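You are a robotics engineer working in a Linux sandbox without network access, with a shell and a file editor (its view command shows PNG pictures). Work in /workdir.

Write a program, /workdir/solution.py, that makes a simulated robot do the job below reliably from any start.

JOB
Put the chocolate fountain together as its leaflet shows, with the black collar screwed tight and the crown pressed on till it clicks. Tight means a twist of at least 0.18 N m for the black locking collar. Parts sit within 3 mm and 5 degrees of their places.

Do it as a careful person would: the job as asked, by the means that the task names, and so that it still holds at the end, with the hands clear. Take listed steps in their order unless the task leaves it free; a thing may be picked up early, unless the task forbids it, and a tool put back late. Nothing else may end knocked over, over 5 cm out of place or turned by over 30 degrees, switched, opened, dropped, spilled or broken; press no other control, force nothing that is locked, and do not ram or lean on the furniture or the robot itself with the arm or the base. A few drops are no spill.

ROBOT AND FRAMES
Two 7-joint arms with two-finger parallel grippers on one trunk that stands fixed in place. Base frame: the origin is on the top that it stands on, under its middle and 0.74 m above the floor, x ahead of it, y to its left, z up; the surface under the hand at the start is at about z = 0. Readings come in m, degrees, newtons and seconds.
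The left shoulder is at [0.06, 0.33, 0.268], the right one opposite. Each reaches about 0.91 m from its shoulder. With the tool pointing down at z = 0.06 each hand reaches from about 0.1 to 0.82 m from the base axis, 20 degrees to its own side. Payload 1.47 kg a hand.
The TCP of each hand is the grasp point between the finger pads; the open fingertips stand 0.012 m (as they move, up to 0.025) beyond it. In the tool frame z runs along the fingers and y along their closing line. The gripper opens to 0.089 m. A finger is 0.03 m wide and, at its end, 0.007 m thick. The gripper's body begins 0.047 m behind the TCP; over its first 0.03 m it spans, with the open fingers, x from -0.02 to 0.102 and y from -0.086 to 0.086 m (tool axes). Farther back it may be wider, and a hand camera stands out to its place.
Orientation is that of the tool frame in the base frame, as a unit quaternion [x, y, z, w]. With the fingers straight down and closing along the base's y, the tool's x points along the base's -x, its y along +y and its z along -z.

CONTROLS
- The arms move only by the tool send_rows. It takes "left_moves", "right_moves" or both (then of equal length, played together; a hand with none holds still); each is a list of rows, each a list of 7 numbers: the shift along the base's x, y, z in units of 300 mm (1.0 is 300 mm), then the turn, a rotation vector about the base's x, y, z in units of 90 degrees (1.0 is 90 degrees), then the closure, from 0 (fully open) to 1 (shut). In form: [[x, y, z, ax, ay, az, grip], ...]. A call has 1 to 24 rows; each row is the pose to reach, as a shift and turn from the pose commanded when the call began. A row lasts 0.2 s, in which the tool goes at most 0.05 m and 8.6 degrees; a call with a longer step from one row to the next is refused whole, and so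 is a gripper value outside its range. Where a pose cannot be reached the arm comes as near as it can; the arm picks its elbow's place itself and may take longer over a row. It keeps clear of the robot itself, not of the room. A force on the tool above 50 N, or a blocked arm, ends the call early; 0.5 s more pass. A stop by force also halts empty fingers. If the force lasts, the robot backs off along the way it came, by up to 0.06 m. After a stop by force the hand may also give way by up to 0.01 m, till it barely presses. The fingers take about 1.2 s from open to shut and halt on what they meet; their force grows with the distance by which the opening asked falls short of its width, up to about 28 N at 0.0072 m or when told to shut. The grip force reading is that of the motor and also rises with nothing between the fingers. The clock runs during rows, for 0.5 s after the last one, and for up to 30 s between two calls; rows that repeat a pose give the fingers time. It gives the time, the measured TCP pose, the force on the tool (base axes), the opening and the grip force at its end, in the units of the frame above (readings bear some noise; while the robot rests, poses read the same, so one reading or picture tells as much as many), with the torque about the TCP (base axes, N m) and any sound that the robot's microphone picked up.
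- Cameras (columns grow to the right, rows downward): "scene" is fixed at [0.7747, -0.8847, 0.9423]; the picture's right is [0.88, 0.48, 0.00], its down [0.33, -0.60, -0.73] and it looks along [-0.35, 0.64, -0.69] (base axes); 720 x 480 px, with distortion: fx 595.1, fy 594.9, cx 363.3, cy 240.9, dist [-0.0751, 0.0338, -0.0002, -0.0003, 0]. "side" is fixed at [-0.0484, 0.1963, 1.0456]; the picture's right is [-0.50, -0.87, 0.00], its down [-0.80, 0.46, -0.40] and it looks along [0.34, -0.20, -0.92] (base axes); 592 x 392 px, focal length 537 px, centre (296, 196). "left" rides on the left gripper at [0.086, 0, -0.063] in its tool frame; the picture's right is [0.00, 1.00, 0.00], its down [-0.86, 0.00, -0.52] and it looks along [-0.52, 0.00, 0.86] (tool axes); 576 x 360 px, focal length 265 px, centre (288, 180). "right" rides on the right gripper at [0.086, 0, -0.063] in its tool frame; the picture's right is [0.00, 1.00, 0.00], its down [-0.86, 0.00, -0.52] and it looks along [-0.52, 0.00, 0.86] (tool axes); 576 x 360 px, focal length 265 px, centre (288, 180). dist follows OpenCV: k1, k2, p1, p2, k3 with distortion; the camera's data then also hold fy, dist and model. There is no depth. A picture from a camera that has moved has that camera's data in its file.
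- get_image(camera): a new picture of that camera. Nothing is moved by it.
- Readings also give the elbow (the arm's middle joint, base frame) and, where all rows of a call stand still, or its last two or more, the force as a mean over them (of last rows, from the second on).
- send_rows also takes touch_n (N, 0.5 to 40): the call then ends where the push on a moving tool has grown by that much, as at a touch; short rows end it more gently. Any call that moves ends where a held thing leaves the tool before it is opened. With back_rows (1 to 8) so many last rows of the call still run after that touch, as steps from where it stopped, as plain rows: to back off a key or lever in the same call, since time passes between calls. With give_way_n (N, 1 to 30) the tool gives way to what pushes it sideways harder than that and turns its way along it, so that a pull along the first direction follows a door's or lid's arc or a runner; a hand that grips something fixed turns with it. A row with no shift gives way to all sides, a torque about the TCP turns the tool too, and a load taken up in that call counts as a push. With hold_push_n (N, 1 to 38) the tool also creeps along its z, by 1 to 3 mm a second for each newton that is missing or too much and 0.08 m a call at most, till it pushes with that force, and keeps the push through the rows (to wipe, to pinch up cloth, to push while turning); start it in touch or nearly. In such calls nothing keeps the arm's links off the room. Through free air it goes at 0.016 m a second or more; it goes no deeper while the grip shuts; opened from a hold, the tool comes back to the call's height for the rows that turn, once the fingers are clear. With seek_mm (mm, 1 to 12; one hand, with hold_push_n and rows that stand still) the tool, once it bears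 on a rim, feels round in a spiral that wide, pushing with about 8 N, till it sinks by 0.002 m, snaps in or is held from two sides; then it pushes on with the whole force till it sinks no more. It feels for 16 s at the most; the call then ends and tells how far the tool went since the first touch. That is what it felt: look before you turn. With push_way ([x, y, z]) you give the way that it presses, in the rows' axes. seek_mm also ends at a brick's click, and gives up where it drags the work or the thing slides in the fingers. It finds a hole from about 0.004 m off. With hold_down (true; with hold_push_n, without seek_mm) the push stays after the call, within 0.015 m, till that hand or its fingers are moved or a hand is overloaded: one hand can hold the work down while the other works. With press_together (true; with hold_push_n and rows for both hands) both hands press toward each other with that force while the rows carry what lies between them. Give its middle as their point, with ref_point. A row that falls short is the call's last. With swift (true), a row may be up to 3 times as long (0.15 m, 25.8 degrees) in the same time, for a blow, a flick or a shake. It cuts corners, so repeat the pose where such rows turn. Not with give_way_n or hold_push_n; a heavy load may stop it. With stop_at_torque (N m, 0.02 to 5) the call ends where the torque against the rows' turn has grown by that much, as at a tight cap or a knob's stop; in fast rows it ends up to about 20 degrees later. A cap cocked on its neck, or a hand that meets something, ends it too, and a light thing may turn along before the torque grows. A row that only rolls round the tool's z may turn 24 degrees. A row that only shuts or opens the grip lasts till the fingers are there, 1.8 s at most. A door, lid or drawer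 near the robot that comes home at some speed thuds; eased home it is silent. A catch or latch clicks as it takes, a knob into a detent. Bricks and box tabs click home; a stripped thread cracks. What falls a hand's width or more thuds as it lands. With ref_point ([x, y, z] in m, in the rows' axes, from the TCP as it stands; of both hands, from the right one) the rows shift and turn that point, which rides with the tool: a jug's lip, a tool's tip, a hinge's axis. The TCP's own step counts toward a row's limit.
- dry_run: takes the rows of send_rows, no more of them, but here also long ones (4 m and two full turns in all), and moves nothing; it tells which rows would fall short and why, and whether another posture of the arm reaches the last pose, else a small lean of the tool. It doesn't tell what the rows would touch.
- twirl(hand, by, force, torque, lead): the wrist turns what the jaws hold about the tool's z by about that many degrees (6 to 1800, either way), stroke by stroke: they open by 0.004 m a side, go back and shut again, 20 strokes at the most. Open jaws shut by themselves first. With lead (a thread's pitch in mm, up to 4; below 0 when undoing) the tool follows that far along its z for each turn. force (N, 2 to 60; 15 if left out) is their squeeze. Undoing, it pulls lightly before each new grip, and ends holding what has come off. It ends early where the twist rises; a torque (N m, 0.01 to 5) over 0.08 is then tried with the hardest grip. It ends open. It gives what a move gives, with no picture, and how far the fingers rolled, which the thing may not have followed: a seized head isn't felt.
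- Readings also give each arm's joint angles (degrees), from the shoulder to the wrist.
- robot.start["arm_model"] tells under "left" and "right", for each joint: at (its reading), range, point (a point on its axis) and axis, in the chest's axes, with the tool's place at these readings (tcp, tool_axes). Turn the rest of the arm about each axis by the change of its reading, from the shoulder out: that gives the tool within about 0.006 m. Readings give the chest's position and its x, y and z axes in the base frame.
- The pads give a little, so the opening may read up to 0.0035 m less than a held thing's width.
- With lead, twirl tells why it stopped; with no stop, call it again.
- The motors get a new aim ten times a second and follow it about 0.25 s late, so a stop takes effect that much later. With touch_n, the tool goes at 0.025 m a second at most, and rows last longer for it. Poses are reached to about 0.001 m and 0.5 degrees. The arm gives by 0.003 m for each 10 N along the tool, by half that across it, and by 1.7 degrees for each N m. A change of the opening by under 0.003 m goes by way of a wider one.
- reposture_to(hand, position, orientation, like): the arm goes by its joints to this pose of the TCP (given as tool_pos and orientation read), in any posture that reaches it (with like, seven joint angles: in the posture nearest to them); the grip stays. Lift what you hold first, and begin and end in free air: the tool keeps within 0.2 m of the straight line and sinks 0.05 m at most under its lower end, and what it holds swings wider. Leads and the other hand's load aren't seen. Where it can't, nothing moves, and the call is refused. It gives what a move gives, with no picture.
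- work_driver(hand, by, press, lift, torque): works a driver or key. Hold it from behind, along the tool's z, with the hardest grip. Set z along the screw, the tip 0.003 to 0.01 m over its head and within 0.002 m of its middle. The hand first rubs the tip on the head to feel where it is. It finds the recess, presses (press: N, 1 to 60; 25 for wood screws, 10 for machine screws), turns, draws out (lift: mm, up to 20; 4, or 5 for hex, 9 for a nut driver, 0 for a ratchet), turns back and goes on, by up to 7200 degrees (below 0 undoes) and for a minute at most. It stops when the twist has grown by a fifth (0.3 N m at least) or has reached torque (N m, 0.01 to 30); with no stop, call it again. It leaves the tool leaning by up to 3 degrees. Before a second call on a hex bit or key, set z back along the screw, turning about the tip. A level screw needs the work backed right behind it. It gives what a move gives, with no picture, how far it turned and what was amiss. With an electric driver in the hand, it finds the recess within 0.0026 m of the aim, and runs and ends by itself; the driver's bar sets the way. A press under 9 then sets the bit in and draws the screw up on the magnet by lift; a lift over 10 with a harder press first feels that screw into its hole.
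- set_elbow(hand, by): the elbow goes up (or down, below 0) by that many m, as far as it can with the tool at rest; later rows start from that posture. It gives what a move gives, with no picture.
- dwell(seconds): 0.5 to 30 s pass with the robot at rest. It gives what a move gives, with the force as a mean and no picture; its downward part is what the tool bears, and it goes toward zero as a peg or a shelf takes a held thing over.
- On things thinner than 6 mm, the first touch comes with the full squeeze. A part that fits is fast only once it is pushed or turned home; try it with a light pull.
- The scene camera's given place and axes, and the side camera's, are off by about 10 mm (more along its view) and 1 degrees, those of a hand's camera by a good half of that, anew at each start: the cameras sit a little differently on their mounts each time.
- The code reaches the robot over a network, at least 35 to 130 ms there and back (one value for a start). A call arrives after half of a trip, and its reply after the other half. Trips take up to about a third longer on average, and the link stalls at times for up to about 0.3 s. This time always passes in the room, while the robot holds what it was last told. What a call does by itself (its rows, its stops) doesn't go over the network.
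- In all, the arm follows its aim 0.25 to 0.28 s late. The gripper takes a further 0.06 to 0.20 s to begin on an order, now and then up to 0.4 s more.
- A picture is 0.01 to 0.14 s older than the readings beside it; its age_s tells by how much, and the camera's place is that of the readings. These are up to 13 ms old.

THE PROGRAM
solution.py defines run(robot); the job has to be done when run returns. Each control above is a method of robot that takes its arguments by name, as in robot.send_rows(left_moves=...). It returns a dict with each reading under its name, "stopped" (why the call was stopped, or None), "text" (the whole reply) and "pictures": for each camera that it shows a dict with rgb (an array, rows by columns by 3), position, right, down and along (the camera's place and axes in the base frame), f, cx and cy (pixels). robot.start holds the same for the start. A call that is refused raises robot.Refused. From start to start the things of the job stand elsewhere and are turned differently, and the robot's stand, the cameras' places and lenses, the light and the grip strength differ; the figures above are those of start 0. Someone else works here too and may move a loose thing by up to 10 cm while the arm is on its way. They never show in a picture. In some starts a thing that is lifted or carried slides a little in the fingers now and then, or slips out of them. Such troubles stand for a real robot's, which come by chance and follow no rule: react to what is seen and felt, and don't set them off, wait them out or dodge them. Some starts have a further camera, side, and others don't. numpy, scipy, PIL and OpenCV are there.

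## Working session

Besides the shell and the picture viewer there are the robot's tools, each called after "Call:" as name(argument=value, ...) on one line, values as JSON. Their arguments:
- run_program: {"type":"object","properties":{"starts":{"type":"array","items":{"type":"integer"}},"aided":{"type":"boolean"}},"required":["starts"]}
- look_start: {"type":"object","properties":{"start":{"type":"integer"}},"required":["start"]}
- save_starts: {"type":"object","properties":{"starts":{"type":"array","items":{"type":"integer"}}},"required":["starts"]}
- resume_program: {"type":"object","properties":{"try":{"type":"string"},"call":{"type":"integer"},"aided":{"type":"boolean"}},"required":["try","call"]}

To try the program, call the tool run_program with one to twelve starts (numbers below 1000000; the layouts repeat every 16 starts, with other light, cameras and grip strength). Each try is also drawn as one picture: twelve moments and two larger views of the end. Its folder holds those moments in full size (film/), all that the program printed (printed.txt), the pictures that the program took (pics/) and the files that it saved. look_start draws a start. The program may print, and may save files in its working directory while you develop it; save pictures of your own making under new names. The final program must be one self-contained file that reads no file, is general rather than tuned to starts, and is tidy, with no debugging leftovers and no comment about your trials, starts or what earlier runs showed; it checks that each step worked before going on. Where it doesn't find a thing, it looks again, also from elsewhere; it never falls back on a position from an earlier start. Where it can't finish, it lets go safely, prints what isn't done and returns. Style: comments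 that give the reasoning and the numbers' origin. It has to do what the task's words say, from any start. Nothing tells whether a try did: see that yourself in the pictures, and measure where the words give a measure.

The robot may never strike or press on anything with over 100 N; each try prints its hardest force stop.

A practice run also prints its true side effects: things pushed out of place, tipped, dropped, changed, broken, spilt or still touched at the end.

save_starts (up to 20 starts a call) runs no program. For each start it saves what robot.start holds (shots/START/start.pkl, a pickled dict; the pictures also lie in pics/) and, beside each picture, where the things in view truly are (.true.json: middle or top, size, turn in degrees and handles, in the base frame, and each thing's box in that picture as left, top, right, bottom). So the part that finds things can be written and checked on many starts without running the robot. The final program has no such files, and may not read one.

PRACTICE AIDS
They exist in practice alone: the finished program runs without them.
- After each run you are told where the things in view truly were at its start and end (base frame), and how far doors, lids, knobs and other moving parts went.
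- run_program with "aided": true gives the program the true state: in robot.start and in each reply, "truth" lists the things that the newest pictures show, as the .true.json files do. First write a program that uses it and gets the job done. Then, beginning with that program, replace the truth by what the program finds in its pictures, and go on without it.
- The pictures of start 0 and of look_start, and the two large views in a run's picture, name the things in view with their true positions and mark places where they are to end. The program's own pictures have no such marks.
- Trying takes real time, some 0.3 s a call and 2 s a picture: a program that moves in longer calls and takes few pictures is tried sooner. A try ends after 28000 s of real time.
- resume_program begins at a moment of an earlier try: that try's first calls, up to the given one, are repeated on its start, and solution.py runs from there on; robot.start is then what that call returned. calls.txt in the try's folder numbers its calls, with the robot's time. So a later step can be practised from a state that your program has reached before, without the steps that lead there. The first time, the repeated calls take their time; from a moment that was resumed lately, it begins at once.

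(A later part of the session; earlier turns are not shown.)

```bash
cd /workdir && cat src/f_moves.py
```

```text
# --------------------------------------------------------------------------------------- moving

# An option's tools are the pose that matters and then the way out from it; its load is the hand as balls.
Option = collections.namedtuple("Option", "cost tools load")
# A plan has the number of its option, the posture at its first pose, and that at its last.
Plan = collections.namedtuple("Plan", "cost option posture entry")
# Postures that hold an idle arm high and out of the way, the left one clear of the fridge.
PARKED = {"left": np.array([22.0, -5, 5, 50, 0, 75, 0]), "right": np.array([-25.0, -20, 0, 70, 0, 90, 0])}
STILL = np.zeros(3)


class Link:
    """The robot's controls, with the newest readings kept, and the sounds that were heard."""

    def __init__(self, robot):
        self.robot, self.reply, self.sounds = robot, robot.start, ""

    def call(self, control, **arguments):
        try:
            reply = getattr(self.robot, control)(**arguments)
        except self.robot.Refused as refusal:
            raise Blocked("%s was refused: %s" % (control, refusal)) from None
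        if "left_tool_pos" in reply:
            self.reply = reply
        self.sounds += str(reply.get("heard", ""))
        if "left the tool" in (reply.get("stopped") or ""):
            raise Trouble("the part slipped out of the fingers")
        return reply


def with_part(hand, name, in_hand):
    """The balls of a hand and those of the part in it, in the tool frame."""
    cover = BULKS[name].cover
    return np.vstack([hand, np.c_[in_hand.to_world(cover[:, :3]), cover[:, 3]]])


class Arm:
    """One arm: its readings, what it holds, and moves that keep clear of the room."""
    TRAVEL_MARGIN, CARRY_MARGIN = 0.02, 0.015

    def __init__(self, link, hand, room):
        self.link, self.hand, self.room, self.other = link, hand, room, None
        self.closure, self.held, self.in_hand = 0.0, None, None
        self.biases = []

    def reading(self, name):
        return np.array(self.link.reply[self.hand + "_" + name])

    @property
    def q(self):
        return self.reading("joint angles")

    @property
    def gap(self):
        return float(self.reading("finger_gap"))

    @property
    def read_tool(self):
        return Pose(self.reading("tool_pos"), Rotation.from_quat(self.reading("orientation")).as_matrix())

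    @property
    def tool(self):
        """The tool's pose as the camera's data give it; the plain reading is off by a steady mm."""
        bias = np.mean(self.biases, 0) if self.biases else np.zeros(6)
        return Pose(self.read_tool.p + bias[:3], turn(bias[3:]) @ self.read_tool.R)

    def load(self):
        """The hand and what it holds, as balls in the tool frame."""
        return with_part(hand_balls(self.gap), self.held, self.in_hand) if self.held else hand_balls(self.gap)

    def link_balls(self):
        return np.c_[arm_centres(self.hand, self.q), LINK_RADII]

    def all_balls(self, bare=False):
        load = hand_balls(self.gap) if bare else self.load()
        return np.vstack([self.link_balls(), np.c_[self.tool.to_world(load[:, :3]), load[:, 3]]])

    # ------------------------------------------------------------------------------- clearance

    def from_other(self, centres, radii):
        """The least distance of these balls from the other arm, less the 2 cm that the robot keeps itself."""
        other, centres = np.float32(self.other.all_balls()), np.float32(centres)
        other = other[other[:, 3] > 0.01]  # the fingers' small balls lie within those 2 cm of larger ones
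        squared = (centres ** 2).sum(-1)[..., None] + (other[:, :3] ** 2).sum(1) - 2 * centres @ other[:, :3].T
        return ((np.sqrt(np.abs(squared)) - other[:, 3]).min(-1) - radii).min(-1) - 0.03

    def load_clearance(self, p, R, load, skip=()):
        """For tool poses (any leading shape), the room that the load has to each obstacle (first axis)."""
        centres = p[..., None, :] + load[:, :3] @ np.swapaxes(R, -1, -2)
        # The robot itself keeps a hand 0.015 to 0.035 m from the arms' feet.
        distances = self.room.distances(centres, skip) + [capsule_distance(centres, FEET) - 0.02]
        return np.array([(d - load[:, 3]).min(-1) for d in distances] + [self.from_other(centres, load[:, 3])])

    def link_clearance(self, q):
        """The same for the links, at postures q."""
        centres, radii = arm_centres(self.hand, q), LINK_RADII + LINK_PADDING
        feet = np.where(LINK_OF_BALL > 2, capsule_distance(centres, FEET), 1)
        distances = [(d - radii).min(-1) for d in self.room.distances(centres) + [feet]]
        near, far = LINK_OF_BALL <= 1, LINK_OF_BALL == 5
        ends = np.concatenate([centres[..., far, :], forward(self.hand, q)[0][..., None, :]], -2)
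        own = np.linalg.norm(ends[..., None, :] - centres[..., None, near, :], axis=-1).min((-1, -2)) - 0.11
        return np.array(distances + [own, self.from_other(centres, radii)])

    def clearance(self, q, load):
        """Both together; and a held part must stay over the table, in case it slips."""
        p, R = forward(self.hand, q)
        rows = [self.link_clearance(q), self.load_clearance(p, R, load)]
        if self.held:
            middle = (p + R @ self.in_hand.to_world(SHAPES[self.held].middle))[:, :2] - self.room.board
            rows.append([np.minimum(middle - TABLE_LOW, TABLE_HIGH - middle).min(1) - 0.02])
        return np.concatenate(rows)

    def hand_room(self, option, skip=()):
        """The least room that an option leaves the hand. The fingers may come as near to the floor as they like."""
        p, R = np.array([t.p for t in option.tools]), np.array([t.R for t in option.tools])
        room = self.load_clearance(p, R, option.load, skip).min(1)
        return min(room[0] + 0.02 * (room[0] > 0), room[1:].min())

    # -------------------------------------------------------------------------------- planning

    def free_postures(self, options, skip, effort):
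        """Yields batches of (costs, option numbers, postures) that reach the options, the cheapest first.

        The hand need not keep clear of the parts named in skip. A posture costs what effort says,
        and more for being cramped and for nearing a limit or a singularity.
        """
        q, which = postures(self.hand, [option.tools[0] for option in options])
        cost = (np.array([option.cost for option in options], float)[which] + effort(q, which)
                + 4 * np.maximum(15 - np.minimum(q - JOINT_LOW, JOINT_HIGH - q), 0).sum(1)
                + np.maximum(np.abs(q[:, 2]) - 60, 0) + 3 * np.maximum(25 - np.abs(q[:, 5]), 0))
        hand_room = functools.lru_cache(None)(lambda i: self.hand_room(options[i], skip))
        order = np.argsort(cost)
        for batch in np.split(order, range(800, len(order), 800)):
            room = np.array([hand_room(i) for i in which[batch]])
            batch, room = batch[room > 0], room[room > 0]
            if len(batch):
                link_room = self.link_clearance(q[batch]).min(0)
                total = cost[batch] + 4000 * np.maximum(0.025 - link_room, 0) + 6000 * np.maximum(0.015 - room, 0)
                best = [k for k in np.argsort(total) if link_room[k] > 0]
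                if best:
                    yield total[best], which[batch[best]], q[batch[best]]

    def plans(self, options, skip=(), effort=None):
        """Yields Plans, best first; unless told otherwise, the effort is the motion to get there."""
        tries = collections.Counter()
        effort = effort or (lambda q, _: 0.5 * joint_distance(q, self.q))
        for batch in self.free_postures(options, skip, effort) if options else ():
            for cost, option, q in zip(*batch):
                tries[option] += 1
                way = self.straight_way(q, options[option].tools[1:]) if tries[option] <= 3 else None
                if way is not None:
                    yield Plan(cost, option, q, way[-1])

    def straight_way(self, q, tools):
        """The postures from q straight through these poses, or None if the links cannot go that way."""
        way = np.array([q])
        for tool in tools:
            leg = follow(self.hand, way[-1], tool)
            if leg is None or self.link_clearance(leg[1:]).min() < 0:
                return None
            way = np.vstack([way, leg[1:]])
        return way

    def free_part(self, q, tools):
        """Of a way out from posture q through these poses: as many of them as are free, and the last posture."""
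        for count, tool in enumerate(tools):
            way = self.straight_way(q, [tool])
            room = None if way is None else self.clearance(way, self.load())
            if way is None or (room.min(1) < np.minimum(room[:, 0] - 0.003, self.CARRY_MARGIN)).any():
                return tools[:count], q
            q = way[-1]
        return tools, q

    def route(self, goal):
        """Postures from here to the goal, between which the joints can turn evenly; None if there are none."""
        start, load = self.q, self.load()
        # Where an end lies nearer to an obstacle than the margin, the way must only come no nearer.
        least = np.minimum(self.clearance(np.array([start, goal]), load).min(1) - 0.002, self.TRAVEL_MARGIN)[:, None]

        def advance(a, b):
            """The farthest posture on the way from a to b that is free."""
            way = np.linspace(a, b, int(np.abs(a - b).max() / 2.5) + 2)
            for first in range(1, len(way), 12):
                blocked = (self.clearance(way[first:first + 12], load) < least).any(0)
                if blocked.any():
                    return way[max(first + blocked.argmax() - 2, 0)]
            return b

        # Two trees of free ways grow from the ends toward random postures until they meet.
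        trees, chance = ([[start]], [[goal]]), np.random.default_rng(0)
        for attempt in range(300):
            aim = start + (goal - start) * chance.random() + chance.normal(0, min(10 + attempt, 50), 7)
            aim = np.clip(aim, JOINT_LOW + 3, JOINT_HIGH - 3) if attempt else goal
            met = []
            for tree in trees[::(-1) ** attempt]:
                branch = min(tree, key=lambda way: np.linalg.norm(way[-1] - aim))
                aim = advance(branch[-1], aim)
                met.append(branch + [aim])
                tree += [met[-1]] * bool(np.abs(aim - branch[-1]).max() > 3)
            if np.allclose(met[0][-1], met[1][-1]):
                out, back = met[::(-1) ** attempt]
                stops, route = out[1:] + back[-2::-1], [start]
                while stops:
                    last = max([0] + [i for i, stop in enumerate(stops) if advance(route[-1], stop) is stop])
                    route, stops = route + [stops[last]], stops[last + 1:]
                return route
        return None

    # ----------------------------------------------------------------------------------- going

    def enter(self, plans):
        """Travel to the entry of the first of these plans that a free way leads to, and return it."""
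        for plan in itertools.islice(plans, 6):
            route = self.route(plan.entry)
            if route:
                self.travel(route)
                return plan
        raise Blocked("the %s arm finds no free way" % self.hand)

    def travel(self, route):
        """Go by the joints, in legs of 50 degrees so that the robot keeps to the planned way."""
        for a, b in zip(route, route[1:]):
            for q in np.linspace(a, b, int(np.abs(a - b).max() / 50) + 2)[1:]:
                p, R = forward(self.hand, q)
                try:
                    stopped = self.link.call("reposture_to", hand=self.hand, position=p.tolist(), like=q.tolist(),
                                             orientation=Rotation.from_matrix(R).as_quat().tolist())["stopped"]
                except Blocked:  # the robot may dislike a folded posture, and yet go straight to its pose
                    if not self.free_part(self.q, [Pose(p, R)])[0]:
                        raise
                    stopped = self.move(Pose(p, R))
                if stopped:
                    raise Trouble("the %s arm was stopped on its way: %s" % (self.hand, stopped))

    def park(self):
        goal = np.r_[PARKED[self.hand][:6], np.clip(self.q[6], -150, 150)]
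        if np.linalg.norm(arm_centres(self.hand, self.q) - arm_centres(self.hand, goal), axis=1).max() > 0.05:
            self.enter([Plan(0, 0, goal, goal)])

    def rows(self, rows, **options):
        """Play rows of (shift, rotation vector in radians), 24 a call; returns why they were stopped, if so."""
        rows, done = np.array([[*np.divide(shift, 0.3), *np.divide(twist, np.pi / 2), 0] for shift, twist in rows]), 0
        for part in np.split(rows, range(24, len(rows), 24)):
            moves = {self.hand + "_moves": (part - done + np.eye(7)[6] * self.closure).tolist()}
            stopped, done = self.link.call("send_rows", **moves, **options)["stopped"], part[-1]
            if stopped:
                return stopped
        return None

    def move(self, tool, step=0.025, **options):
        """Go straight toward this pose, by at most step and 6 degrees a row, easing in and out."""
        shift, twist = tool.p - self.tool.p, Rotation.from_matrix(tool.R @ self.tool.R.T).as_rotvec()
        count = int(max(np.linalg.norm(shift) / step, np.linalg.norm(twist) / 0.105))
        shares = np.cumsum([0.5] + [1.0] * count + [0.5]) / (count + 1)
        return self.rows([(shift * share, twist * share) for share in shares], **options)

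    def sink(self, depth, touches):
        """Go down till the load touches; returns whether it did.

        A stop takes effect 0.25 s late and each mm more presses with 3 N, so the tool creeps
        at 1 mm a row near the depths at which touches are to be expected.
        """
        depths = [0.0]
        while depths[-1] < depth:
            near = any(-0.003 < touch - depths[-1] < 0.007 for touch in touches)
            depths.append(depths[-1] + (0.001 if near else 0.004))
        return bool(self.shift([-UP * down for down in depths[1:]], touch_n=3))

    def shift(self, shifts, **options):
        return self.rows([(shift, np.zeros(3)) for shift in shifts], **options)

    def wrench(self, about):
        """After rows that ended at rest: the force on the tool, and the torque about a point."""
        force = self.reading("mean force")
        return np.array([force, self.reading("wrist_torque") + np.cross(self.tool.p - about, force)])

    def go(self, tool):
        """Move through free air, where nothing should stop the arm."""
        stopped = self.move(tool)
        if np.linalg.norm(self.tool.p - tool.p) > 0.006:
            raise Trouble("the %s arm fell short: %s" % (self.hand, stopped))

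    def back_off(self):
        """Draw the hand back along its fingers, else up, till it is 2 cm clear of all things."""
        tool, best = self.tool, (-1.0, None)
        for length, way in itertools.product((0.05, 0.08, 0.12), (-tool.axis, UP)):
            line = [tool.moved(way * share * length) for share in np.linspace(0, 1, 9)]
            room = self.load_clearance(np.array([t.p for t in line]), tool.R, self.load())
            if (room.min(1) > np.minimum(room[:, 0], 0.01) - 0.004).all() and follow(self.hand, self.q, line[-1]) is not None:
                best = max(best, (min(room[:, -1].min(), 0.02), line[-1]), key=lambda found: found[0])
        self.move(best[1] or tool.moved(-tool.axis * 0.05))

    def set_gap(self, gap):
        self.closure = float(np.clip(1 - gap / FULL_GAP, 0, 1))
        self.shift([STILL] * 2)
```

```bash
cd /workdir && cat src/g_scout.py
```

```text
# ----------------------------------------------------------------------------- finding the parts

# Large parts first: once found, they mask the pictures for the smaller ones of their colour.
SEARCH_ORDER = ("basin", "large tier", "medium tier", "small tier", "tower", "auger", "ring", "crown", "collar")
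# Three views from 0.42 m cover the right arm's side of the table; the left arm's are their mirror images.
SURVEY = np.array([(0.42, -0.28, 0), (0.12, -0.2, 0), (0.33, 0.03, 0)])
TALLEST = 0.17  # the tower standing on the board, and 1 cm


def attitudes_of(name, fallen):
    """The attitudes in which a part is laid out, or else the others in which it can come to rest."""
    shape = SHAPES[name]
    if name in ("tower", "auger"):  # the tower lies with its narrow end 4 degrees down
        lying = [shape.resting(94 if name == "tower" else 90, heading) for heading in range(0, 360, 15)]
        return lying if fallen != (name == "tower") else [Pose()]
    if not fallen:
        return [Pose()]
    return [shape.resting(180, 0)] + [shape.resting(90, heading) for heading in range(0, 360, 30)]


def viewpoints(arm, target, distance, elevation, unlike):
    """Options to see the target from about this elevation, and from another side than the eyes in unlike."""
    chance = np.random.default_rng(len(unlike))
    heading, side, lean, across, upward = chance.uniform((0, -25, -70, -0.3, -0.3), (360, 25, 90, 0.3, 0.05), (1100, 5)).T
    axes = rot_z(heading + 90) @ rot_y(side) @ rot_z(-90.0) @ rot_y(180 - lean)
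    # The target may lie off the picture's middle (across, upward), but not down among the fingers.
    sights = (axes @ CAMERA_MOUNT.R @ unit(np.c_[across, upward, np.ones_like(side)])[..., None])[..., 0]
    costs = 4 * np.abs(np.degrees(np.arcsin(-sights[:, 2])) - elevation) + 60 * np.hypot(across, upward)
    for eye in unlike:
        costs += 4 * np.maximum(55 - np.degrees(np.arccos(np.clip(sights @ unit(target - eye), -1, 1))), 0)
    line, other = target - sights[:, None] * np.linspace(0.06, distance, 12)[:, None], arm.other.all_balls(bare=True)
    costs += 200 * (capsule_distance(line, STAND + FEET).min(1) < 0.015)
    costs += 200 * ((distance_matrix(line.reshape(-1, 3), other[:, :3]) - other[:, 3]).reshape(len(line), -1).min(1) < 0.015)
    places, load = target - sights * distance - axes @ CAMERA_MOUNT.p, arm.load()
    return [Option(costs[i], [Pose(places[i], axes[i])], load) for i in np.argsort(costs)[:350]]


class Scout:
    """Finds the parts with the hand cameras, and keeps their poses in the room."""

    def __init__(self, arms, room):
        self.arms, self.room = arms, room
        self.mounts = {hand: Pose() for hand in HANDS}
        self.seen = collections.defaultdict(list)  # for each part, the views that showed it where it is
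        self.last_place = {}

    def picture(self, arm):
        time.sleep(0.3)  # a picture is up to 0.14 s old, and the arm has only just come to rest
        picture = arm.link.call("get_image", camera=arm.hand)["pictures"][arm.hand]
        robot_balls = np.vstack([arm.link_balls(), arm.other.all_balls(bare=True), FIXED_BALLS])
        view = View(picture, arm.hand, arm.gap, robot_balls, self.mounts)
        arm.biases.append(np.r_[view.tool.p - arm.read_tool.p,
                                Rotation.from_matrix(view.tool.R @ arm.read_tool.R.T).as_rotvec()])
        return view

    def look(self, arm, target, distance, elevation, unlike=()):
        """A view of the target from another side than the views in unlike."""
        arm.other.park()
        arm.enter(arm.plans(viewpoints(arm, target, distance, elevation, [view.eye.p for view in unlike])))
        return self.picture(arm)

    def arm_for(self, target):
        return self.arms["left" if target[1] > 0 else "right"]

    def survey(self):
        """Look over the table, calibrate both cameras, and find the board and all parts."""
        room, views = self.room, []
        room.unknown = TALLEST
        for hand in ("left", "right"):
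            views += [self.look(self.arms[hand], target * MIRROR[hand], 0.42, 80) for target in SURVEY]
            find_fingers(views[-len(SURVEY):])
        room.board = find_board(views)
        base = next(ColourMap(views, "brown", room.ground(), [room.leaflet()]).places("base", [Pose()], 1), None)
        if base is None:
            raise Trouble("the fountain's base is not in sight")
        # The base, seen from three sides, tells how each camera sits on its mount.
        base = Pose([*base.p[:2], BOARD_TOP])
        for hand in ("right", "left"):
            for _ in range(3):
                earlier = [view for view in views[2 * len(SURVEY):] if view.hand == hand]
                views.append(self.look(self.arms[hand], base.p + UP * 0.08, 0.26, 50, earlier))
            own = [view for view in views if view.hand == hand]
            base = fit(own, "base", [base], grid(0.016, 0.002), LEVEL_SHIFT)
            base = adjust(own, {"base": base}, LEVEL_SHIFT, calibrate=True, reaches=(8, 6, 4, 3, 2, 2))["base"]
        room.parts["base"], doubtful = base, []
        for name in SEARCH_ORDER:
            found = search(views, name, attitudes_of(name, False), room)
            if found and found[0][0] > LIKELY:
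                room.parts[name] = found[0][1]
            if not found or found[0][0] < (LIKELY + CERTAIN) / 2:
                doubtful.append(name)
            if name == "medium tier":
                self.calibrate(views)
        for name, pose in room.parts.items():
            self.seen[name] = best_views(views, name, pose, room.without(name), 3)
        for name in doubtful:
            with contextlib.suppress(Trouble):  # it is looked for again at its turn, when the table is emptier
                if name not in room.parts or not self.inspect(name):
                    self.find(name)
        room.unknown = 0.0

    def calibrate(self, views):
        """Refine the cameras' mounts on all parts that stand flat on the board: they lie far apart."""
        flat = {name: Pose([*pose.p[:2], BOARD_TOP]) for name, pose in self.room.parts.items()
                if angle_between(pose.axis, UP) < 4 and abs(pose.p[2] - BOARD_TOP) < 0.005}
        self.room.parts.update(adjust(views, flat, LEVEL_SHIFT, calibrate=True, reaches=(4, 3, 2, 2)))

    def forget(self, name, place=None):
        pose = self.room.parts.pop(name, None)
        self.last_place[name] = pose.p if place is None and pose else place
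        self.seen[name] = []

    def confirm(self, name, view):
        """Whether this view shows the part about where it is thought to be; if so, its pose is refined."""
        pose, others = self.room.parts[name], self.room.without(name)
        alone = fit([view], name, [pose], grid(0.007, 0.001), ANY_WAY, others)
        if match([view], name, alone, others) < CERTAIN:
            other = fit([view], name, variants(name, pose), grid(0.016, 0.0015), ANY_WAY, others)
            alone = max(alone, other, key=lambda found: match([view], name, found, others))
        score = match([view], name, alone, others)
        if score < LIKELY:
            return False
        # Earlier views tell its depth better than one view does, unless it has moved since.
        views = self.seen[name][-3:] + [view]
        pose = adjust(views, {name: alone}, ANY_WAY, others, reaches=(4, 3, 2, 2, 1.5))[name]
        if match([view], name, pose, others) < score - 0.06:
            views, pose = [view], alone
        self.seen[name], self.room.parts[name] = views, pose
        if angle_between(pose.axis, UP) < 4:  # nearly level on the table or the board means exactly so
            middle = pose.to_world(SHAPES[name].middle)
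            for floor in (0.0, BOARD_TOP):
                if abs(pose.p[2] - floor) < 0.003:
                    self.room.parts.update(adjust(views, {name: Pose([*middle[:2], floor])}, LEVEL_SHIFT, others))
        return True

    def inspect(self, name, first=None):
        """See closely whether a part is about where it is thought to be; it is forgotten if it is not."""
        if any(self.confirm(name, view) for view in self.views_of(name, first)):
            return True
        self.forget(name)
        return False

    def find(self, name, seat=None):
        """Look for a part: round its last place, then all over the table, then all over it from other sides.

        With the pose of its seat, it is also looked for on its way down there.
        """
        room, last, views = self.room, self.last_place.get(name), []
        rounds = [[(self.arms[hand], target * MIRROR[hand], distance, elevation) for hand in HANDS for target in SURVEY]
                  for distance, elevation in ((0.36, 80), (0.36, 55))]
        if last is not None:
            rounds.insert(0, [(self.arm_for(last), last * [1, 1, 0], 0.33, elevation) for elevation in (80, 55)])
        before, room.unknown = room.unknown, max(room.unknown, min(SHAPES[name].height + 0.02, TALLEST))
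        room.suspects = [(name, seat.moved(UP * rise)) for rise in (0, 0.04)] if seat else []
        try:
            for looks in rounds:
                for look in looks:
                    with contextlib.suppress(Blocked):
                        views.append(self.look(*look, unlike=views[-1:]))
                found = [item for fallen in (False, True) for item in search(views, name, attitudes_of(name, fallen), room)]
                if seat:
                    near = best_views(views, name, seat, room.without(name), 3)
                    pose = fit(near, name, [seat], grid(0.002, 0.002, np.arange(0, 0.14, 0.002)), ANY_WAY, room.without(name))
                    found.append((match(near, name, pose, room.without(name)), pose))
                for score, pose in sorted(found, key=lambda item: -item[0])[:2]:
                    if score > LIKELY - 0.05:
                        room.parts[name], self.seen[name] = pose, best_views(views, name, pose, room.without(name), 3)
                        if self.inspect(name):
                            return
        finally:
            room.unknown, room.suspects = before, []
        raise Trouble("the %s is nowhere to be seen" % name)

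    def track(self, views, names, held=()):
        """Follow the fountain's axis by the named parts on it; returns whether they showed.

        A held part is measured in the same pictures, so that the cameras' own errors drop out.
        """
        def best(start, reach, step):
            parts = {name: pose.moved(start * (name in names)) for name, pose in self.room.parts.items()}
            traces = [Trace.of_part(view, name, parts[name], [item for item in parts.items() if item[0] != name] + list(held), 3.0)
                      for view in views for name in names]
            shifts = grid(reach, step)
            scores = sum(trace.support(shifts) for trace in traces) / (sum(trace.trust.sum() for trace in traces) + 30)
            return scores.max(), start + shifts[scores.argmax()]

        # It scores 0.5 to 0.75 where it stands and up to 0.42 elsewhere. Someone may have moved it by 0.1 m.
        score, shift = best(np.zeros(3), 0.004, 0.0004)
        if score < 0.45:
            score, shift = best(best(np.zeros(3), 0.11, 0.002)[1], 0.006, 0.0005)
            if score < 0.53:
                return False
        self.room.parts.update({name: self.room.parts[name].moved(shift) for name in names})
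        return True

    def shows(self, name, view):
        """Whether the view shows a part within 2 mm of where it was put."""
        pose, others, shifts = self.room.parts[name], self.room.without(name), grid(0.0015, 0.0005, (-0.001, 0, 0.001))
        pose = pose.moved(shifts[agreement([view], name, pose, others, shifts).argmax()])
        return match([view], name, pose, others) > LIKELY - 0.04

    def views_of(self, name, first=None):
        """Yields the first view, if one is given, then two new close views of a part from other sides."""
        middle, views = self.room.parts[name].to_world(SHAPES[name].middle), [first] * bool(first)
        yield from views
        for elevation in (65, 50):
            views.append(self.look(self.arm_for(middle), middle, max(0.2, self.room.unknown + 0.1), elevation, views))
            yield views[-1]

    def measure_held(self, arm, from_beside):
        """Measure how the part sits in the fingers. It may have slid along the pads, or turned between them.

        The hand's own camera sees that foreshortened; the other hand's can see it squarely, from beside.
        """
        name, middle = arm.held, SHAPES[arm.held].middle
        views, others = [self.picture(arm)], self.room.without(name)
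        tool, doubt = views[0].tool, ANY_WAY / 3
        pose, (x, y, z) = tool * arm.in_hand, tool.R.T
        if from_beside:
            target, ahead = pose.to_world(middle / 2), np.cross(y, UP)
            with contextlib.suppress(Blocked):
                arm.other.enter(arm.other.plans(viewpoints(arm.other, target, 0.28, 25, [target + ahead, target - ahead])))
                views.append(self.picture(arm.other))
            arm.other.park()
        near = adjust(views, {name: pose}, doubt, others, reaches=(5, 4, 3, 2, 2, 1.5))[name]
        if agreement(views, name, near, others)[0] < 0.7:
            pads = tool.to_world(UP * (fingertip(arm.gap) - 0.008))
            guesses = [pose.turned(turn(y * np.radians(angle)), pads) for angle in range(-30, 31, 3)]
            far = fit(views, name, guesses, grid(0.012, 0.001)[:, :2] @ [x, z], doubt, others)
            if agreement(views, name, far, others)[0] > agreement(views, name, near, others)[0] + 0.03:
                near = far
        arm.in_hand = tool.inverse() * near
        self.track(views, self.room.mounted, [(name, near)])
        return views
```

```bash
cd /workdir && cat src/h_job.py
```

```text
# ---------------------------------------------------------------------------------------- grips

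# The tool's pose in the part's frame, the width between the pads, their opening beforehand, the hand as balls.
Grip = collections.namedtuple("Grip", "cost pose width opening load")


def make_grips(cost, pose, width):
    """A grip with 8 mm of room at each finger, and a dearer one with 4 mm for parts that lie close together."""
    return [Grip(cost + extra, pose, width, width + 2 * room, np.vstack([hand_balls(width + 2 * room), hand_balls(width)]))
            for extra, room in ((0, 0.008), (80, 0.004))]


def band_grips(radius, low, leans, cost=0.0):
    """Grips on a band of this radius (mm), with the pads' lowest corner at height low (mm).

    Leans are from the part's axis, with the camera uppermost, or lowermost if below 0; the first is liked best.
    """
    grips = []
    for lean in leans:
        # The corner lies so far from the axis that the pad meets the band within 2 mm above it.
        slope, side = np.tan(np.radians(np.clip(abs(lean), 1, 89))), -1 if lean < 0 else 1
        aside = side * np.clip(2 / slope - 2 * slope, -min(13, radius - 4), 15)
        axes, corner = tool_axes(0.0, -float(lean)), np.array([-0.015 * side, 0, fingertip(radius / 500)])
        pose = Pose(np.array([aside, 0, low]) / 1000 - axes @ corner, axes)
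        grips += make_grips(cost + abs(lean - leans[0]), pose, radius / 500)
    return grips


def foot_grips(radius, height, cost):
    """Grips for a long part that lies in a tight spot: near its foot, also from that end and with the camera there."""
    pads = UP * (fingertip(radius / 500) - 0.011)
    attitudes = [tool_axes(0.0, -lean) @ rot_z(flip) for lean in (90.0, 115.0, 140.0) for flip in (0.0, 180.0)]
    return [grip for axes in attitudes
            for grip in make_grips(cost, Pose(UP * height / 1000 - axes @ pads, axes), radius / 500)]


def rim_grips():
    """The basin is too wide for the fingers, so they pinch 22 mm of its wall, which slants by 31.5 degrees."""
    axes = rot_y(31.5) @ rot_z(90.0) @ rot_y(180.0)
    pose = Pose(np.array([0.085, 0, 0.0318]) + axes[:, 2] * (0.022 - fingertip(0.007)), axes)
    return [grip for way in (0.0, 180.0) for grip in make_grips(0, pose * Pose(R=rot_z(way)), 0.007)[:1]]


GRIPS = {
    "ring": band_grips(20.9, 1.5, (0, 15, 30, -20)),
    "basin": rim_grips(),
    "collar": band_grips(17.6, 3, (0, 15, 30, 45, -15, -30)),
    "auger": band_grips(12, 88, (0, 30)) + band_grips(12, 70, (60, 90), 80) + foot_grips(12, 20, 200),
    "tower": (band_grips(18.2, 86, (75, 60, 90)) + band_grips(20.8, 48, (75, 90), 15)
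              + band_grips(15.6, 121, (0, 25, 50), 15) + foot_grips(23.5, 24, 60)),
    # Tiers are held by their necks. The lower a tier's seat, the more the hand must lean to pass the tower.
    "large tier": band_grips(25.3, 20.5, (55, 65, 45)),
    "medium tier": band_grips(22.7, 19.5, (35, 20, 50)),
    "small tier": band_grips(20.2, 17.5, (0, 20, 35, 50, -20)),
    "crown": band_grips(26.9, 6, (0, 20, 40, -15, -30)),
}

# -------------------------------------------------------------------------------------- the job

# In the leaflet's order: how high each part's foot sits over the base's foot, as felt on lowering it.
SEATS = {"ring": 0.075, "basin": 0.081, "collar": 0.084, "auger": 0.100, "tower": 0.084,
         "large tier": 0.1135, "medium tier": 0.153, "small tier": 0.189, "crown": 0.222}
# How high its foot is when it meets the rim over which it must slide with the least play.
RIMS = {"ring": 0.098, "basin": 0.098, "collar": 0.098, "auger": 0.119, "tower": 0.099,
        "large tier": 0.153, "medium tier": 0.189, "small tier": 0.219, "crown": 0.234}
# The collar first rests on its thread, 3 turns of 2 mm up; the crown on its catch.
LOOSE = {"collar": 0.006, "crown": 0.002}
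PITCH = 0.002
LIFT = 0.035  # frees a part of its pedestal or peg, and of low neighbours
TIGHT = 0.25  # N m: the 0.18 that is asked for, and three times the reading's noise

# A place to put a part, how far over it the part arrives, and how far to the side of it it rises to that height.
Goal = collections.namedtuple("Goal", "pose rise aside")


class Job:
    def __init__(self, robot):
        # Until the board is found, it is taken to lie where it brings the leaflet and the fridge nearest.
        self.link, self.room = Link(robot), Room((0.325, -0.05))
        self.arms = {hand: Arm(self.link, hand, self.room) for hand in HANDS}
        for hand, arm in self.arms.items():
            arm.other = self.arms[OTHER[hand]]
        self.scout = Scout(self.arms, self.room)
        self.stubs, self.grip, self.clicked = [], None, False
        self.failed = []  # (arm, tool pose) of picks that went wrong

    # ---------------------------------------------------------------------------------- places

    def seat(self, name):
        return Pose([*self.room.parts["base"].p[:2], BOARD_TOP + SEATS[name]])

    def seat_goal(self, name):
        """The part arrives 18 mm over the fountain's top, and rises to there 25 mm outside the basin."""
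        pose = self.seat(name).moved(UP * LOOSE.get(name, 0))
        top = max(self.room.parts[other].p[2] + SHAPES[other].height for other in self.room.mounted)
        return Goal(pose, top + 0.018 - pose.p[2], SHAPES["basin"].radius + SHAPES[name].radius + 0.025)

    def is_placed(self, name):
        """Whether the part was last seen at its seat, or as high over it as it rests before it is fastened."""
        pose, middle = self.room.parts[name], SHAPES[name].middle
        off = pose.to_world(middle) - self.seat(name).to_world(middle)
        return (np.hypot(*off[:2]) < 0.0028 and -0.0028 < off[2] < 0.0028 + LOOSE.get(name, 0)
                and angle_between(pose.axis, UP) < 4.5)

    def spare_goals(self, name):
        """Free places on the board to set a part down, the roomiest first; long parts are laid flat."""
        attitudes = attitudes_of(name, name == "auger")[::3]
        spots = ColourMap.area(self.room.board - BOARD_HALF, self.room.board + BOARD_HALF)[::8, ::8].reshape(-1, 3)
        found = []
        for attitude, spot in itertools.product(attitudes, spots):
            pose = attitude.moved(spot + UP * BOARD_TOP)
            points = pose.to_world(BULKS[name].cover[:, :3])
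            if (self.room.floor(points) > 0).all():
                room = min(np.min(self.room.distances(points, [name])[1:]),
                           np.linalg.norm(points[:, None, :2] - self.stubs, axis=-1).min() - 0.025)
                found.append((min(room, 0.05) - 0.05 * np.linalg.norm(spot[:2] - self.room.board), room, pose))
        return [Goal(pose, 0.03, 0.0) for _, room, pose in sorted(found, key=lambda item: -item[0]) if room > 0.015]

    # -------------------------------------------------------------------------------- planning

    def landings(self, arm, name, grip, goal):
        """The ways to hold the part over the goal: options, and free (costs, option numbers, postures); or None."""
        options = [Option(0, [tool.moved(UP * rise) for rise in np.linspace(0, goal.rise, 6)], grip.load)
                   for tool in around(goal.pose, grip.pose)]
        batches = list(arm.free_postures(options, [name], lambda q, _: 0))
        return (options, *(np.concatenate(column)[::5] for column in zip(*batches))) if batches else None

    def failures(self, arm, tool):
        """How often a pick much like this one has gone wrong: within 2 cm and some 20 degrees."""
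        return sum(arm is other and np.linalg.norm(tool.p - tried.p) < 0.02 and np.linalg.norm(tool.R - tried.R) < 0.5
                   for other, tried in self.failed)

    def picks(self, arm, name, goal):
        """Yields (plan, option, grip) for picking the part up so that this arm can take it to the goal."""
        pose, options, owners, landings = self.room.parts[name], [], [], {}
        back = 0.06 if pose.p[2] < 0.15 else 0.1  # high on the fountain the fingers must also pass the tower
        for k, grip in enumerate(GRIPS[name]):
            own = [Option(grip.cost + 150 * self.failures(arm, tool),
                          [tool.moved(-tool.axis * back * share) for share in (0, 0.5, 1)], grip.load)
                   for tool in around(pose, grip.pose)]
            own = [option for option in own if arm.hand_room(option, [name]) > 0]
            if own:
                if grip.pose not in landings:
                    landings[grip.pose] = self.landings(arm, name, grip, goal)
                if landings[grip.pose]:
                    options, owners = options + own, owners + [k] * len(own)

        def effort(q, which):
            total, owner = 0.25 * joint_distance(q, arm.q), np.array(owners)[which]
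            for k in set(owner):
                _, costs, _, ends = landings[GRIPS[name][k].pose]
                total[owner == k] += (costs + 0.7 * joint_distance(q[owner == k, None], ends)).min(1)
            return total

        for plan in itertools.islice(arm.plans(options, [name], effort), 12):
            option = options[plan.option]
            if arm.straight_way(plan.posture, [option.tools[0].moved(UP * LIFT)]) is not None:
                yield plan, option, GRIPS[name][owners[plan.option]]

    def best_pick(self, name, goal):
        """The cheaper of the two arms' best picks as (arm, plan, option, grip), or None."""
        found = [(arm, *pick) for arm in self.arms.values() for pick in itertools.islice(self.picks(arm, name, goal), 1)]
        return min(found, key=lambda pick: pick[1].cost, default=None)

    def choose(self, name):
        """A goal and a pick for the part: straight to its seat, else to a place from where that can be done."""
        for arm in self.arms.values():
            arm.park()
        goal, pose = self.seat_goal(name), self.room.parts[name]
        pick = self.best_pick(name, goal)
        if pick:
            return goal, pick
        for spare in self.spare_goals(name)[:12]:
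            self.room.parts[name] = spare.pose
            onward = self.best_pick(name, goal)
            self.room.parts[name] = pose
            pick = onward and self.best_pick(name, spare)
            if pick:
                return spare, pick
        self.scout.forget(name)
        raise Trouble("neither arm can take the %s from where it lies" % name)

    # -------------------------------------------------------------------------------- handling

    def reach_round(self, arm, name, plan, option, grip):
        """Bring the open fingers round a part, after a last look at it."""
        planned, middle = self.room.parts[name], SHAPES[name].middle
        arm.enter([plan])
        arm.set_gap(grip.opening)
        if not self.scout.confirm(name, self.scout.picture(arm)):
            self.scout.forget(name)
            raise Trouble("the %s is not where it was" % name)
        pose = self.room.parts[name]
        shift = pose.to_world(middle) - planned.to_world(middle)
        tools = [tool.turned(swing(planned.axis, pose.axis), planned.to_world(middle)).moved(shift) for tool in option.tools]
        if (angle_between(planned.axis, pose.axis) > 15 or arm.straight_way(arm.q, tools[::-1]) is None
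                or arm.hand_room(option._replace(tools=tools), [name]) < -0.001):
            raise Trouble("the %s lies otherwise than it seemed" % name)
        arm.go(tools[1])
        arm.move(tools[0], step=0.005, touch_n=5)
        if np.linalg.norm(arm.tool.p - tools[0].p) > 0.004:
            raise Trouble("the fingers met something at the %s" % name)

    def pick(self, arm, name, plan, option, grip):
        self.grip = grip
        self.reach_round(arm, name, plan, option, grip)
        arm.set_gap(0)
        # The pads give by up to 3.5 mm.
        if not -0.0045 < arm.gap - grip.width < 0.002:
            self.scout.forget(name)
            raise Trouble("the fingers closed to %.0f mm on the %s" % (1000 * arm.gap, name))
        arm.held, arm.in_hand = name, grip.pose.inverse()
        self.scout.forget(name)

    def lift(self, arm):
        """Raise the held part straight up till it is clear of its surroundings, or as far as the arm can."""
        tools = [arm.tool.moved(UP * height) for height in (LIFT, 0.07, 0.11, 0.16)]
        tools = [tool for tool in tools if arm.straight_way(arm.q, [tool]) is not None] or tools[:1]
        arm.go(max(tools, key=lambda tool: min(arm.load_clearance(tool.p, tool.R, arm.load()).min(), 0.012)))

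    def carry(self, arm, goal):
        """Take the held part to over the goal. It stays low till it is beside it, so that a slip does little harm."""
        landings = self.landings(arm, arm.held, self.grip._replace(pose=arm.in_hand.inverse()), goal)
        toward = ((arm.tool * arm.in_hand).to_world(SHAPES[arm.held].middle) - goal.pose.p) * [1, 1, 0]
        aside = toward * min(1, goal.aside / (np.linalg.norm(toward) + 1e-9))
        fall = UP * (goal.pose.p[2] + goal.rise - BOARD_TOP - 0.045)
        ways = []
        if landings:
            options, costs, numbers, ends = landings
            costs = costs + 0.7 * joint_distance(ends, arm.q)
            for k in np.argsort(costs)[:8]:
                over = options[numbers[k]].tools[-1]
                rising = arm.straight_way(ends[k], [over])
                if rising is not None:
                    out = [over.moved(aside - fall * share) for share in (0, 0.5, 1) if np.linalg.norm(aside) > 0.09]
                    out, entry = arm.free_part(rising[-1], out)
                    plan = Plan(costs[k] + 0.3 * joint_distance(entry, arm.q) - 15 * len(out), len(ways), ends[k], entry)
                    ways.append((plan, out[:1] * (len(out) > 1) + [over] * bool(out)))
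        for tool in ways[arm.enter(sorted((plan for plan, _ in ways), key=lambda plan: plan.cost)).option][1]:
            arm.go(tool)

    def align(self, arm, doubt):
        """Measure the held part over the fountain and line it up there; returns its height over its seat."""
        for _ in range(3):
            # The tower's mouth nearly touches the camera of the hand that holds it, and hides the rest.
            self.scout.measure_held(arm, from_beside=doubt or arm.held == "tower")
            goal, part = self.seat_goal(arm.held), arm.tool * arm.in_hand
            if angle_between(part.axis, UP) < 6 and np.linalg.norm((part.p - goal.pose.p)[:2]) < 0.02:
                arm.go(Pose(goal.pose.p + UP * (goal.rise - 0.008), swing(part.axis, UP) @ part.R) * arm.in_hand.inverse())
                return (arm.tool * arm.in_hand).p[2] - goal.pose.p[2]
            self.carry(arm, goal)
            doubt = True
        raise Trouble("the %s does not stay put in the fingers" % arm.held)

    @staticmethod
    def load_on(arm):
        """The force on the held part, and the torque about a point on its axis 3 cm over its foot.

        About that point a rim's push from below, and a wall's or chamfer's from the side, turn it the same way.
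        """
        return arm.wrench((arm.tool * arm.in_hand).to_world(UP * 0.03))

    def feel_in(self, arm, idle):
        """The part is caught: press with some 5 N, and step toward the side that bears till none does."""
        rows = [-UP * 0.0015] + [-UP * 0.0025] * 4
        for _ in range(6):
            arm.shift(rows)
            force, torque = self.load_on(arm) - idle
            if force[2] < 1.5 and np.hypot(*force[:2]) < 2:
                return
            step = 0.001 * unit(np.cross(UP, torque))
            rows = [UP * 0.0045] + [step + UP * rise for rise in (0.0045, 0.0025, 0.001, 0, 0, 0, 0)]

    def insert(self, arm, name):
        """Lower the held part over its rim and onto its seat, by feel."""
        goal = self.seat_goal(name)
        rim = BOARD_TOP + RIMS[name] - goal.pose.p[2]
        for attempt in range(3):
            short = self.align(arm, doubt=attempt > 0)
            arm.shift([STILL] * 3)
            idle, bottom = self.load_on(arm), arm.tool.p[2] - short
            for _ in range(3):
                touched = arm.sink(short + 0.007, [short - rim, short, short + 0.004])
                if arm.tool.p[2] < bottom + 0.003:
                    break
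                self.feel_in(arm, idle)
                short = arm.tool.p[2] - bottom
            if touched and arm.tool.p[2] < bottom + 0.003:
                return
            arm.go(Pose([*arm.tool.p[:2], bottom + goal.rise], arm.tool.R))
        raise Trouble("the %s does not go down" % name)

    def press(self, arm):
        """Press the held crown down, 3 N harder each time, till it clicks; the arm stops itself at 50 N."""
        for _ in range(14):
            self.clicked = self.clicked or any(sound in self.link.sounds for sound in ("snap", "click"))
            if self.clicked or arm.reading("wrist_force")[2] > 35:
                return
            arm.shift([-UP * 0.001] * 3)

    def let_go(self, arm):
        arm.held = None
        arm.set_gap(self.grip.opening)
        arm.back_off()

    def check_seated(self, arm, name, loose=0.0):
        """Let go of a part on the fountain. Touch has told how deep it sits; pictures tell that it stays there."""
        self.room.parts[name] = self.seat(name).moved(UP * loose)
        self.let_go(arm)
        for view in self.scout.views_of(name, self.scout.picture(arm)):
            if self.scout.track([view], self.room.mounted + [name]) and self.scout.shows(name, view):
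                return
        self.scout.forget(name)
        raise Trouble("the %s is not seen in its place" % name)

    def transfer(self, name):
        goal, (arm, plan, option, grip) = self.choose(name)
        self.failed.append((arm, option.tools[0]))
        self.pick(arm, name, plan, option, grip)
        self.lift(arm)
        self.failed.pop()
        self.carry(arm, goal)
        if goal.aside:
            self.link.sounds = ""
            self.insert(arm, name)
            if name == "crown":
                self.press(arm)
            self.check_seated(arm, name, 0 if self.clicked else LOOSE.get(name, 0))
        else:
            self.lay_down(arm)

    def reach_seated(self, name, grip):
        """Bring the open fingers of either arm round a part on the fountain, from above; returns that arm."""
        for arm in self.arms.values():
            arm.park()
        options = [Option(0, [tool, tool.moved(UP * 0.03), tool.moved(UP * 0.06)], grip.load)
                   for tool in around(self.room.parts[name], grip.pose)]
        # The last joint does the screwing, so it should stand in the middle of its range.
        found = [(arm, plan) for arm in self.arms.values() for plan in itertools.islice(
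            arm.plans(options, [name], lambda q, _: 0.3 * joint_distance(q, arm.q) + np.abs(q[:, 6])), 1)]
        if not found:
            raise Trouble("neither arm reaches the %s" % name)
        (arm, plan), self.grip = min(found, key=lambda item: item[1].cost), grip
        self.reach_round(arm, name, plan, options[plan.option], grip)
        return arm

    def tighten(self):
        """Screw the collar down, and feel that it is tight."""
        grip = band_grips(17.6, 4, (0,))[0]
        arm, seat = self.reach_seated("collar", grip), self.seat("collar")
        lowest, middle = (seat * grip.pose).p[2], self.room.parts["collar"].to_world(SHAPES["collar"].middle)
        for _ in range(4):
            arm.go(Pose([*middle[:2], max(arm.tool.p[2], lowest + PITCH)], swing(arm.tool.axis, -UP) @ arm.tool.R))
            if self.link.call("twirl", hand=arm.hand, by=720, force=15, torque=TIGHT, lead=1000 * PITCH)["stopped"]:
                break
        arm.set_gap(0)
        for _ in range(8):
            arm.rows([(STILL, arm.tool.axis * np.radians(1.5))] * 4)
            twist = -arm.reading("wrist_torque") @ arm.tool.axis
            if twist > TIGHT:
                break
        self.check_seated(arm, "collar")
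        if twist < TIGHT - 0.04:
            raise Trouble("the collar is not tight (%.2f N m)" % twist)

    def press_home(self):
        """Press on a crown that rests loosely on the tower."""
        arm = self.reach_seated("crown", GRIPS["crown"][0])
        arm.set_gap(0)
        self.link.sounds = ""
        self.press(arm)
        self.check_seated(arm, "crown")
        if not self.clicked:
            raise Trouble("the crown has not clicked")

    # --------------------------------------------------------------------------------- mishaps

    def set_down(self, arm):
        """Put the held part on a free place; if it sits too askew for that, the hand takes its usual pose."""
        name, goals = arm.held, self.spare_goals(arm.held)[:12]
        for in_hand, goal in itertools.product((arm.in_hand, self.grip.pose.inverse()), goals):
            arm.in_hand = in_hand
            with contextlib.suppress(Blocked):
                self.carry(arm, goal)
                break
        self.lay_down(arm)

    def lay_down(self, arm):
        """Lower the held part straight down till it touches, and let go."""
        name, part = arm.held, arm.tool * arm.in_hand
        height = part.to_world(BULKS[name].cover[:, :3])[:, 2].min() - BOARD_TOP
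        arm.sink(height + 0.02, [height, height + 0.004, height + 0.008])
        self.room.parts[name] = arm.tool * arm.in_hand
        self.let_go(arm)
        self.scout.inspect(name, self.scout.picture(arm))

    def recover(self):
        """After a mishap: set down what is still held, and get the open hands clear."""
        for arm in self.arms.values():
            if arm.held:
                arm.shift([STILL] * 3)
                if arm.gap > self.grip.width - 0.006:
                    self.set_down(arm)
                else:
                    self.scout.forget(arm.held, (arm.tool * arm.in_hand).p)
                    arm.held = None
            if arm.closure == 1:
                arm.set_gap(self.grip.opening)
            if arm.load_clearance(arm.tool.p, arm.tool.R, arm.load()).min() < 0.015:
                arm.back_off()

    # ------------------------------------------------------------------------------ the whole

    def mount(self, name):
        """Bring one part to its seat and fasten it, starting afresh after each mishap."""
        for attempt in range(8):
            try:
                if attempt:
                    self.recover()
                if name not in self.room.parts:
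                    self.scout.find(name, self.seat(name))
                if not self.is_placed(name):
                    self.transfer(name)
                if name in self.room.parts and self.is_placed(name):
                    if name == "collar":
                        self.tighten()
                    if name == "crown" and not self.clicked:
                        self.press_home()
                    self.room.parts[name] = self.seat(name)
                    self.room.mounted.append(name)
                    return
            except Trouble as trouble:
                print("While fitting the %s: %s." % (name, trouble))
        raise Trouble("the %s could not be fitted" % name)

    def assemble(self):
        self.scout.survey()
        # The ring's pedestal and the auger's peg stay on the board.
        self.stubs = np.array([self.room.parts[name].p[:2] for name in ("base", "ring", "auger") if name in self.room.parts])
        for name in SEATS:
            self.mount(name)

    def withdraw(self):
        """Leave nothing in the hands, and take them away."""
        with contextlib.suppress(Trouble):
            self.recover()
        for arm in self.arms.values():
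            with contextlib.suppress(Trouble):
                if arm.held:
                    self.lay_down(arm)
                arm.park()


def run(robot):
    job = Job(robot)
    try:
        job.assemble()
    except Trouble as trouble:
        print("Not done, as %s: %s." % (trouble, ", ".join(name for name in SEATS if name not in job.room.mounted)))
    else:
        print("The fountain is put together: the collar is tight and the crown has clicked.")
    job.withdraw()
```

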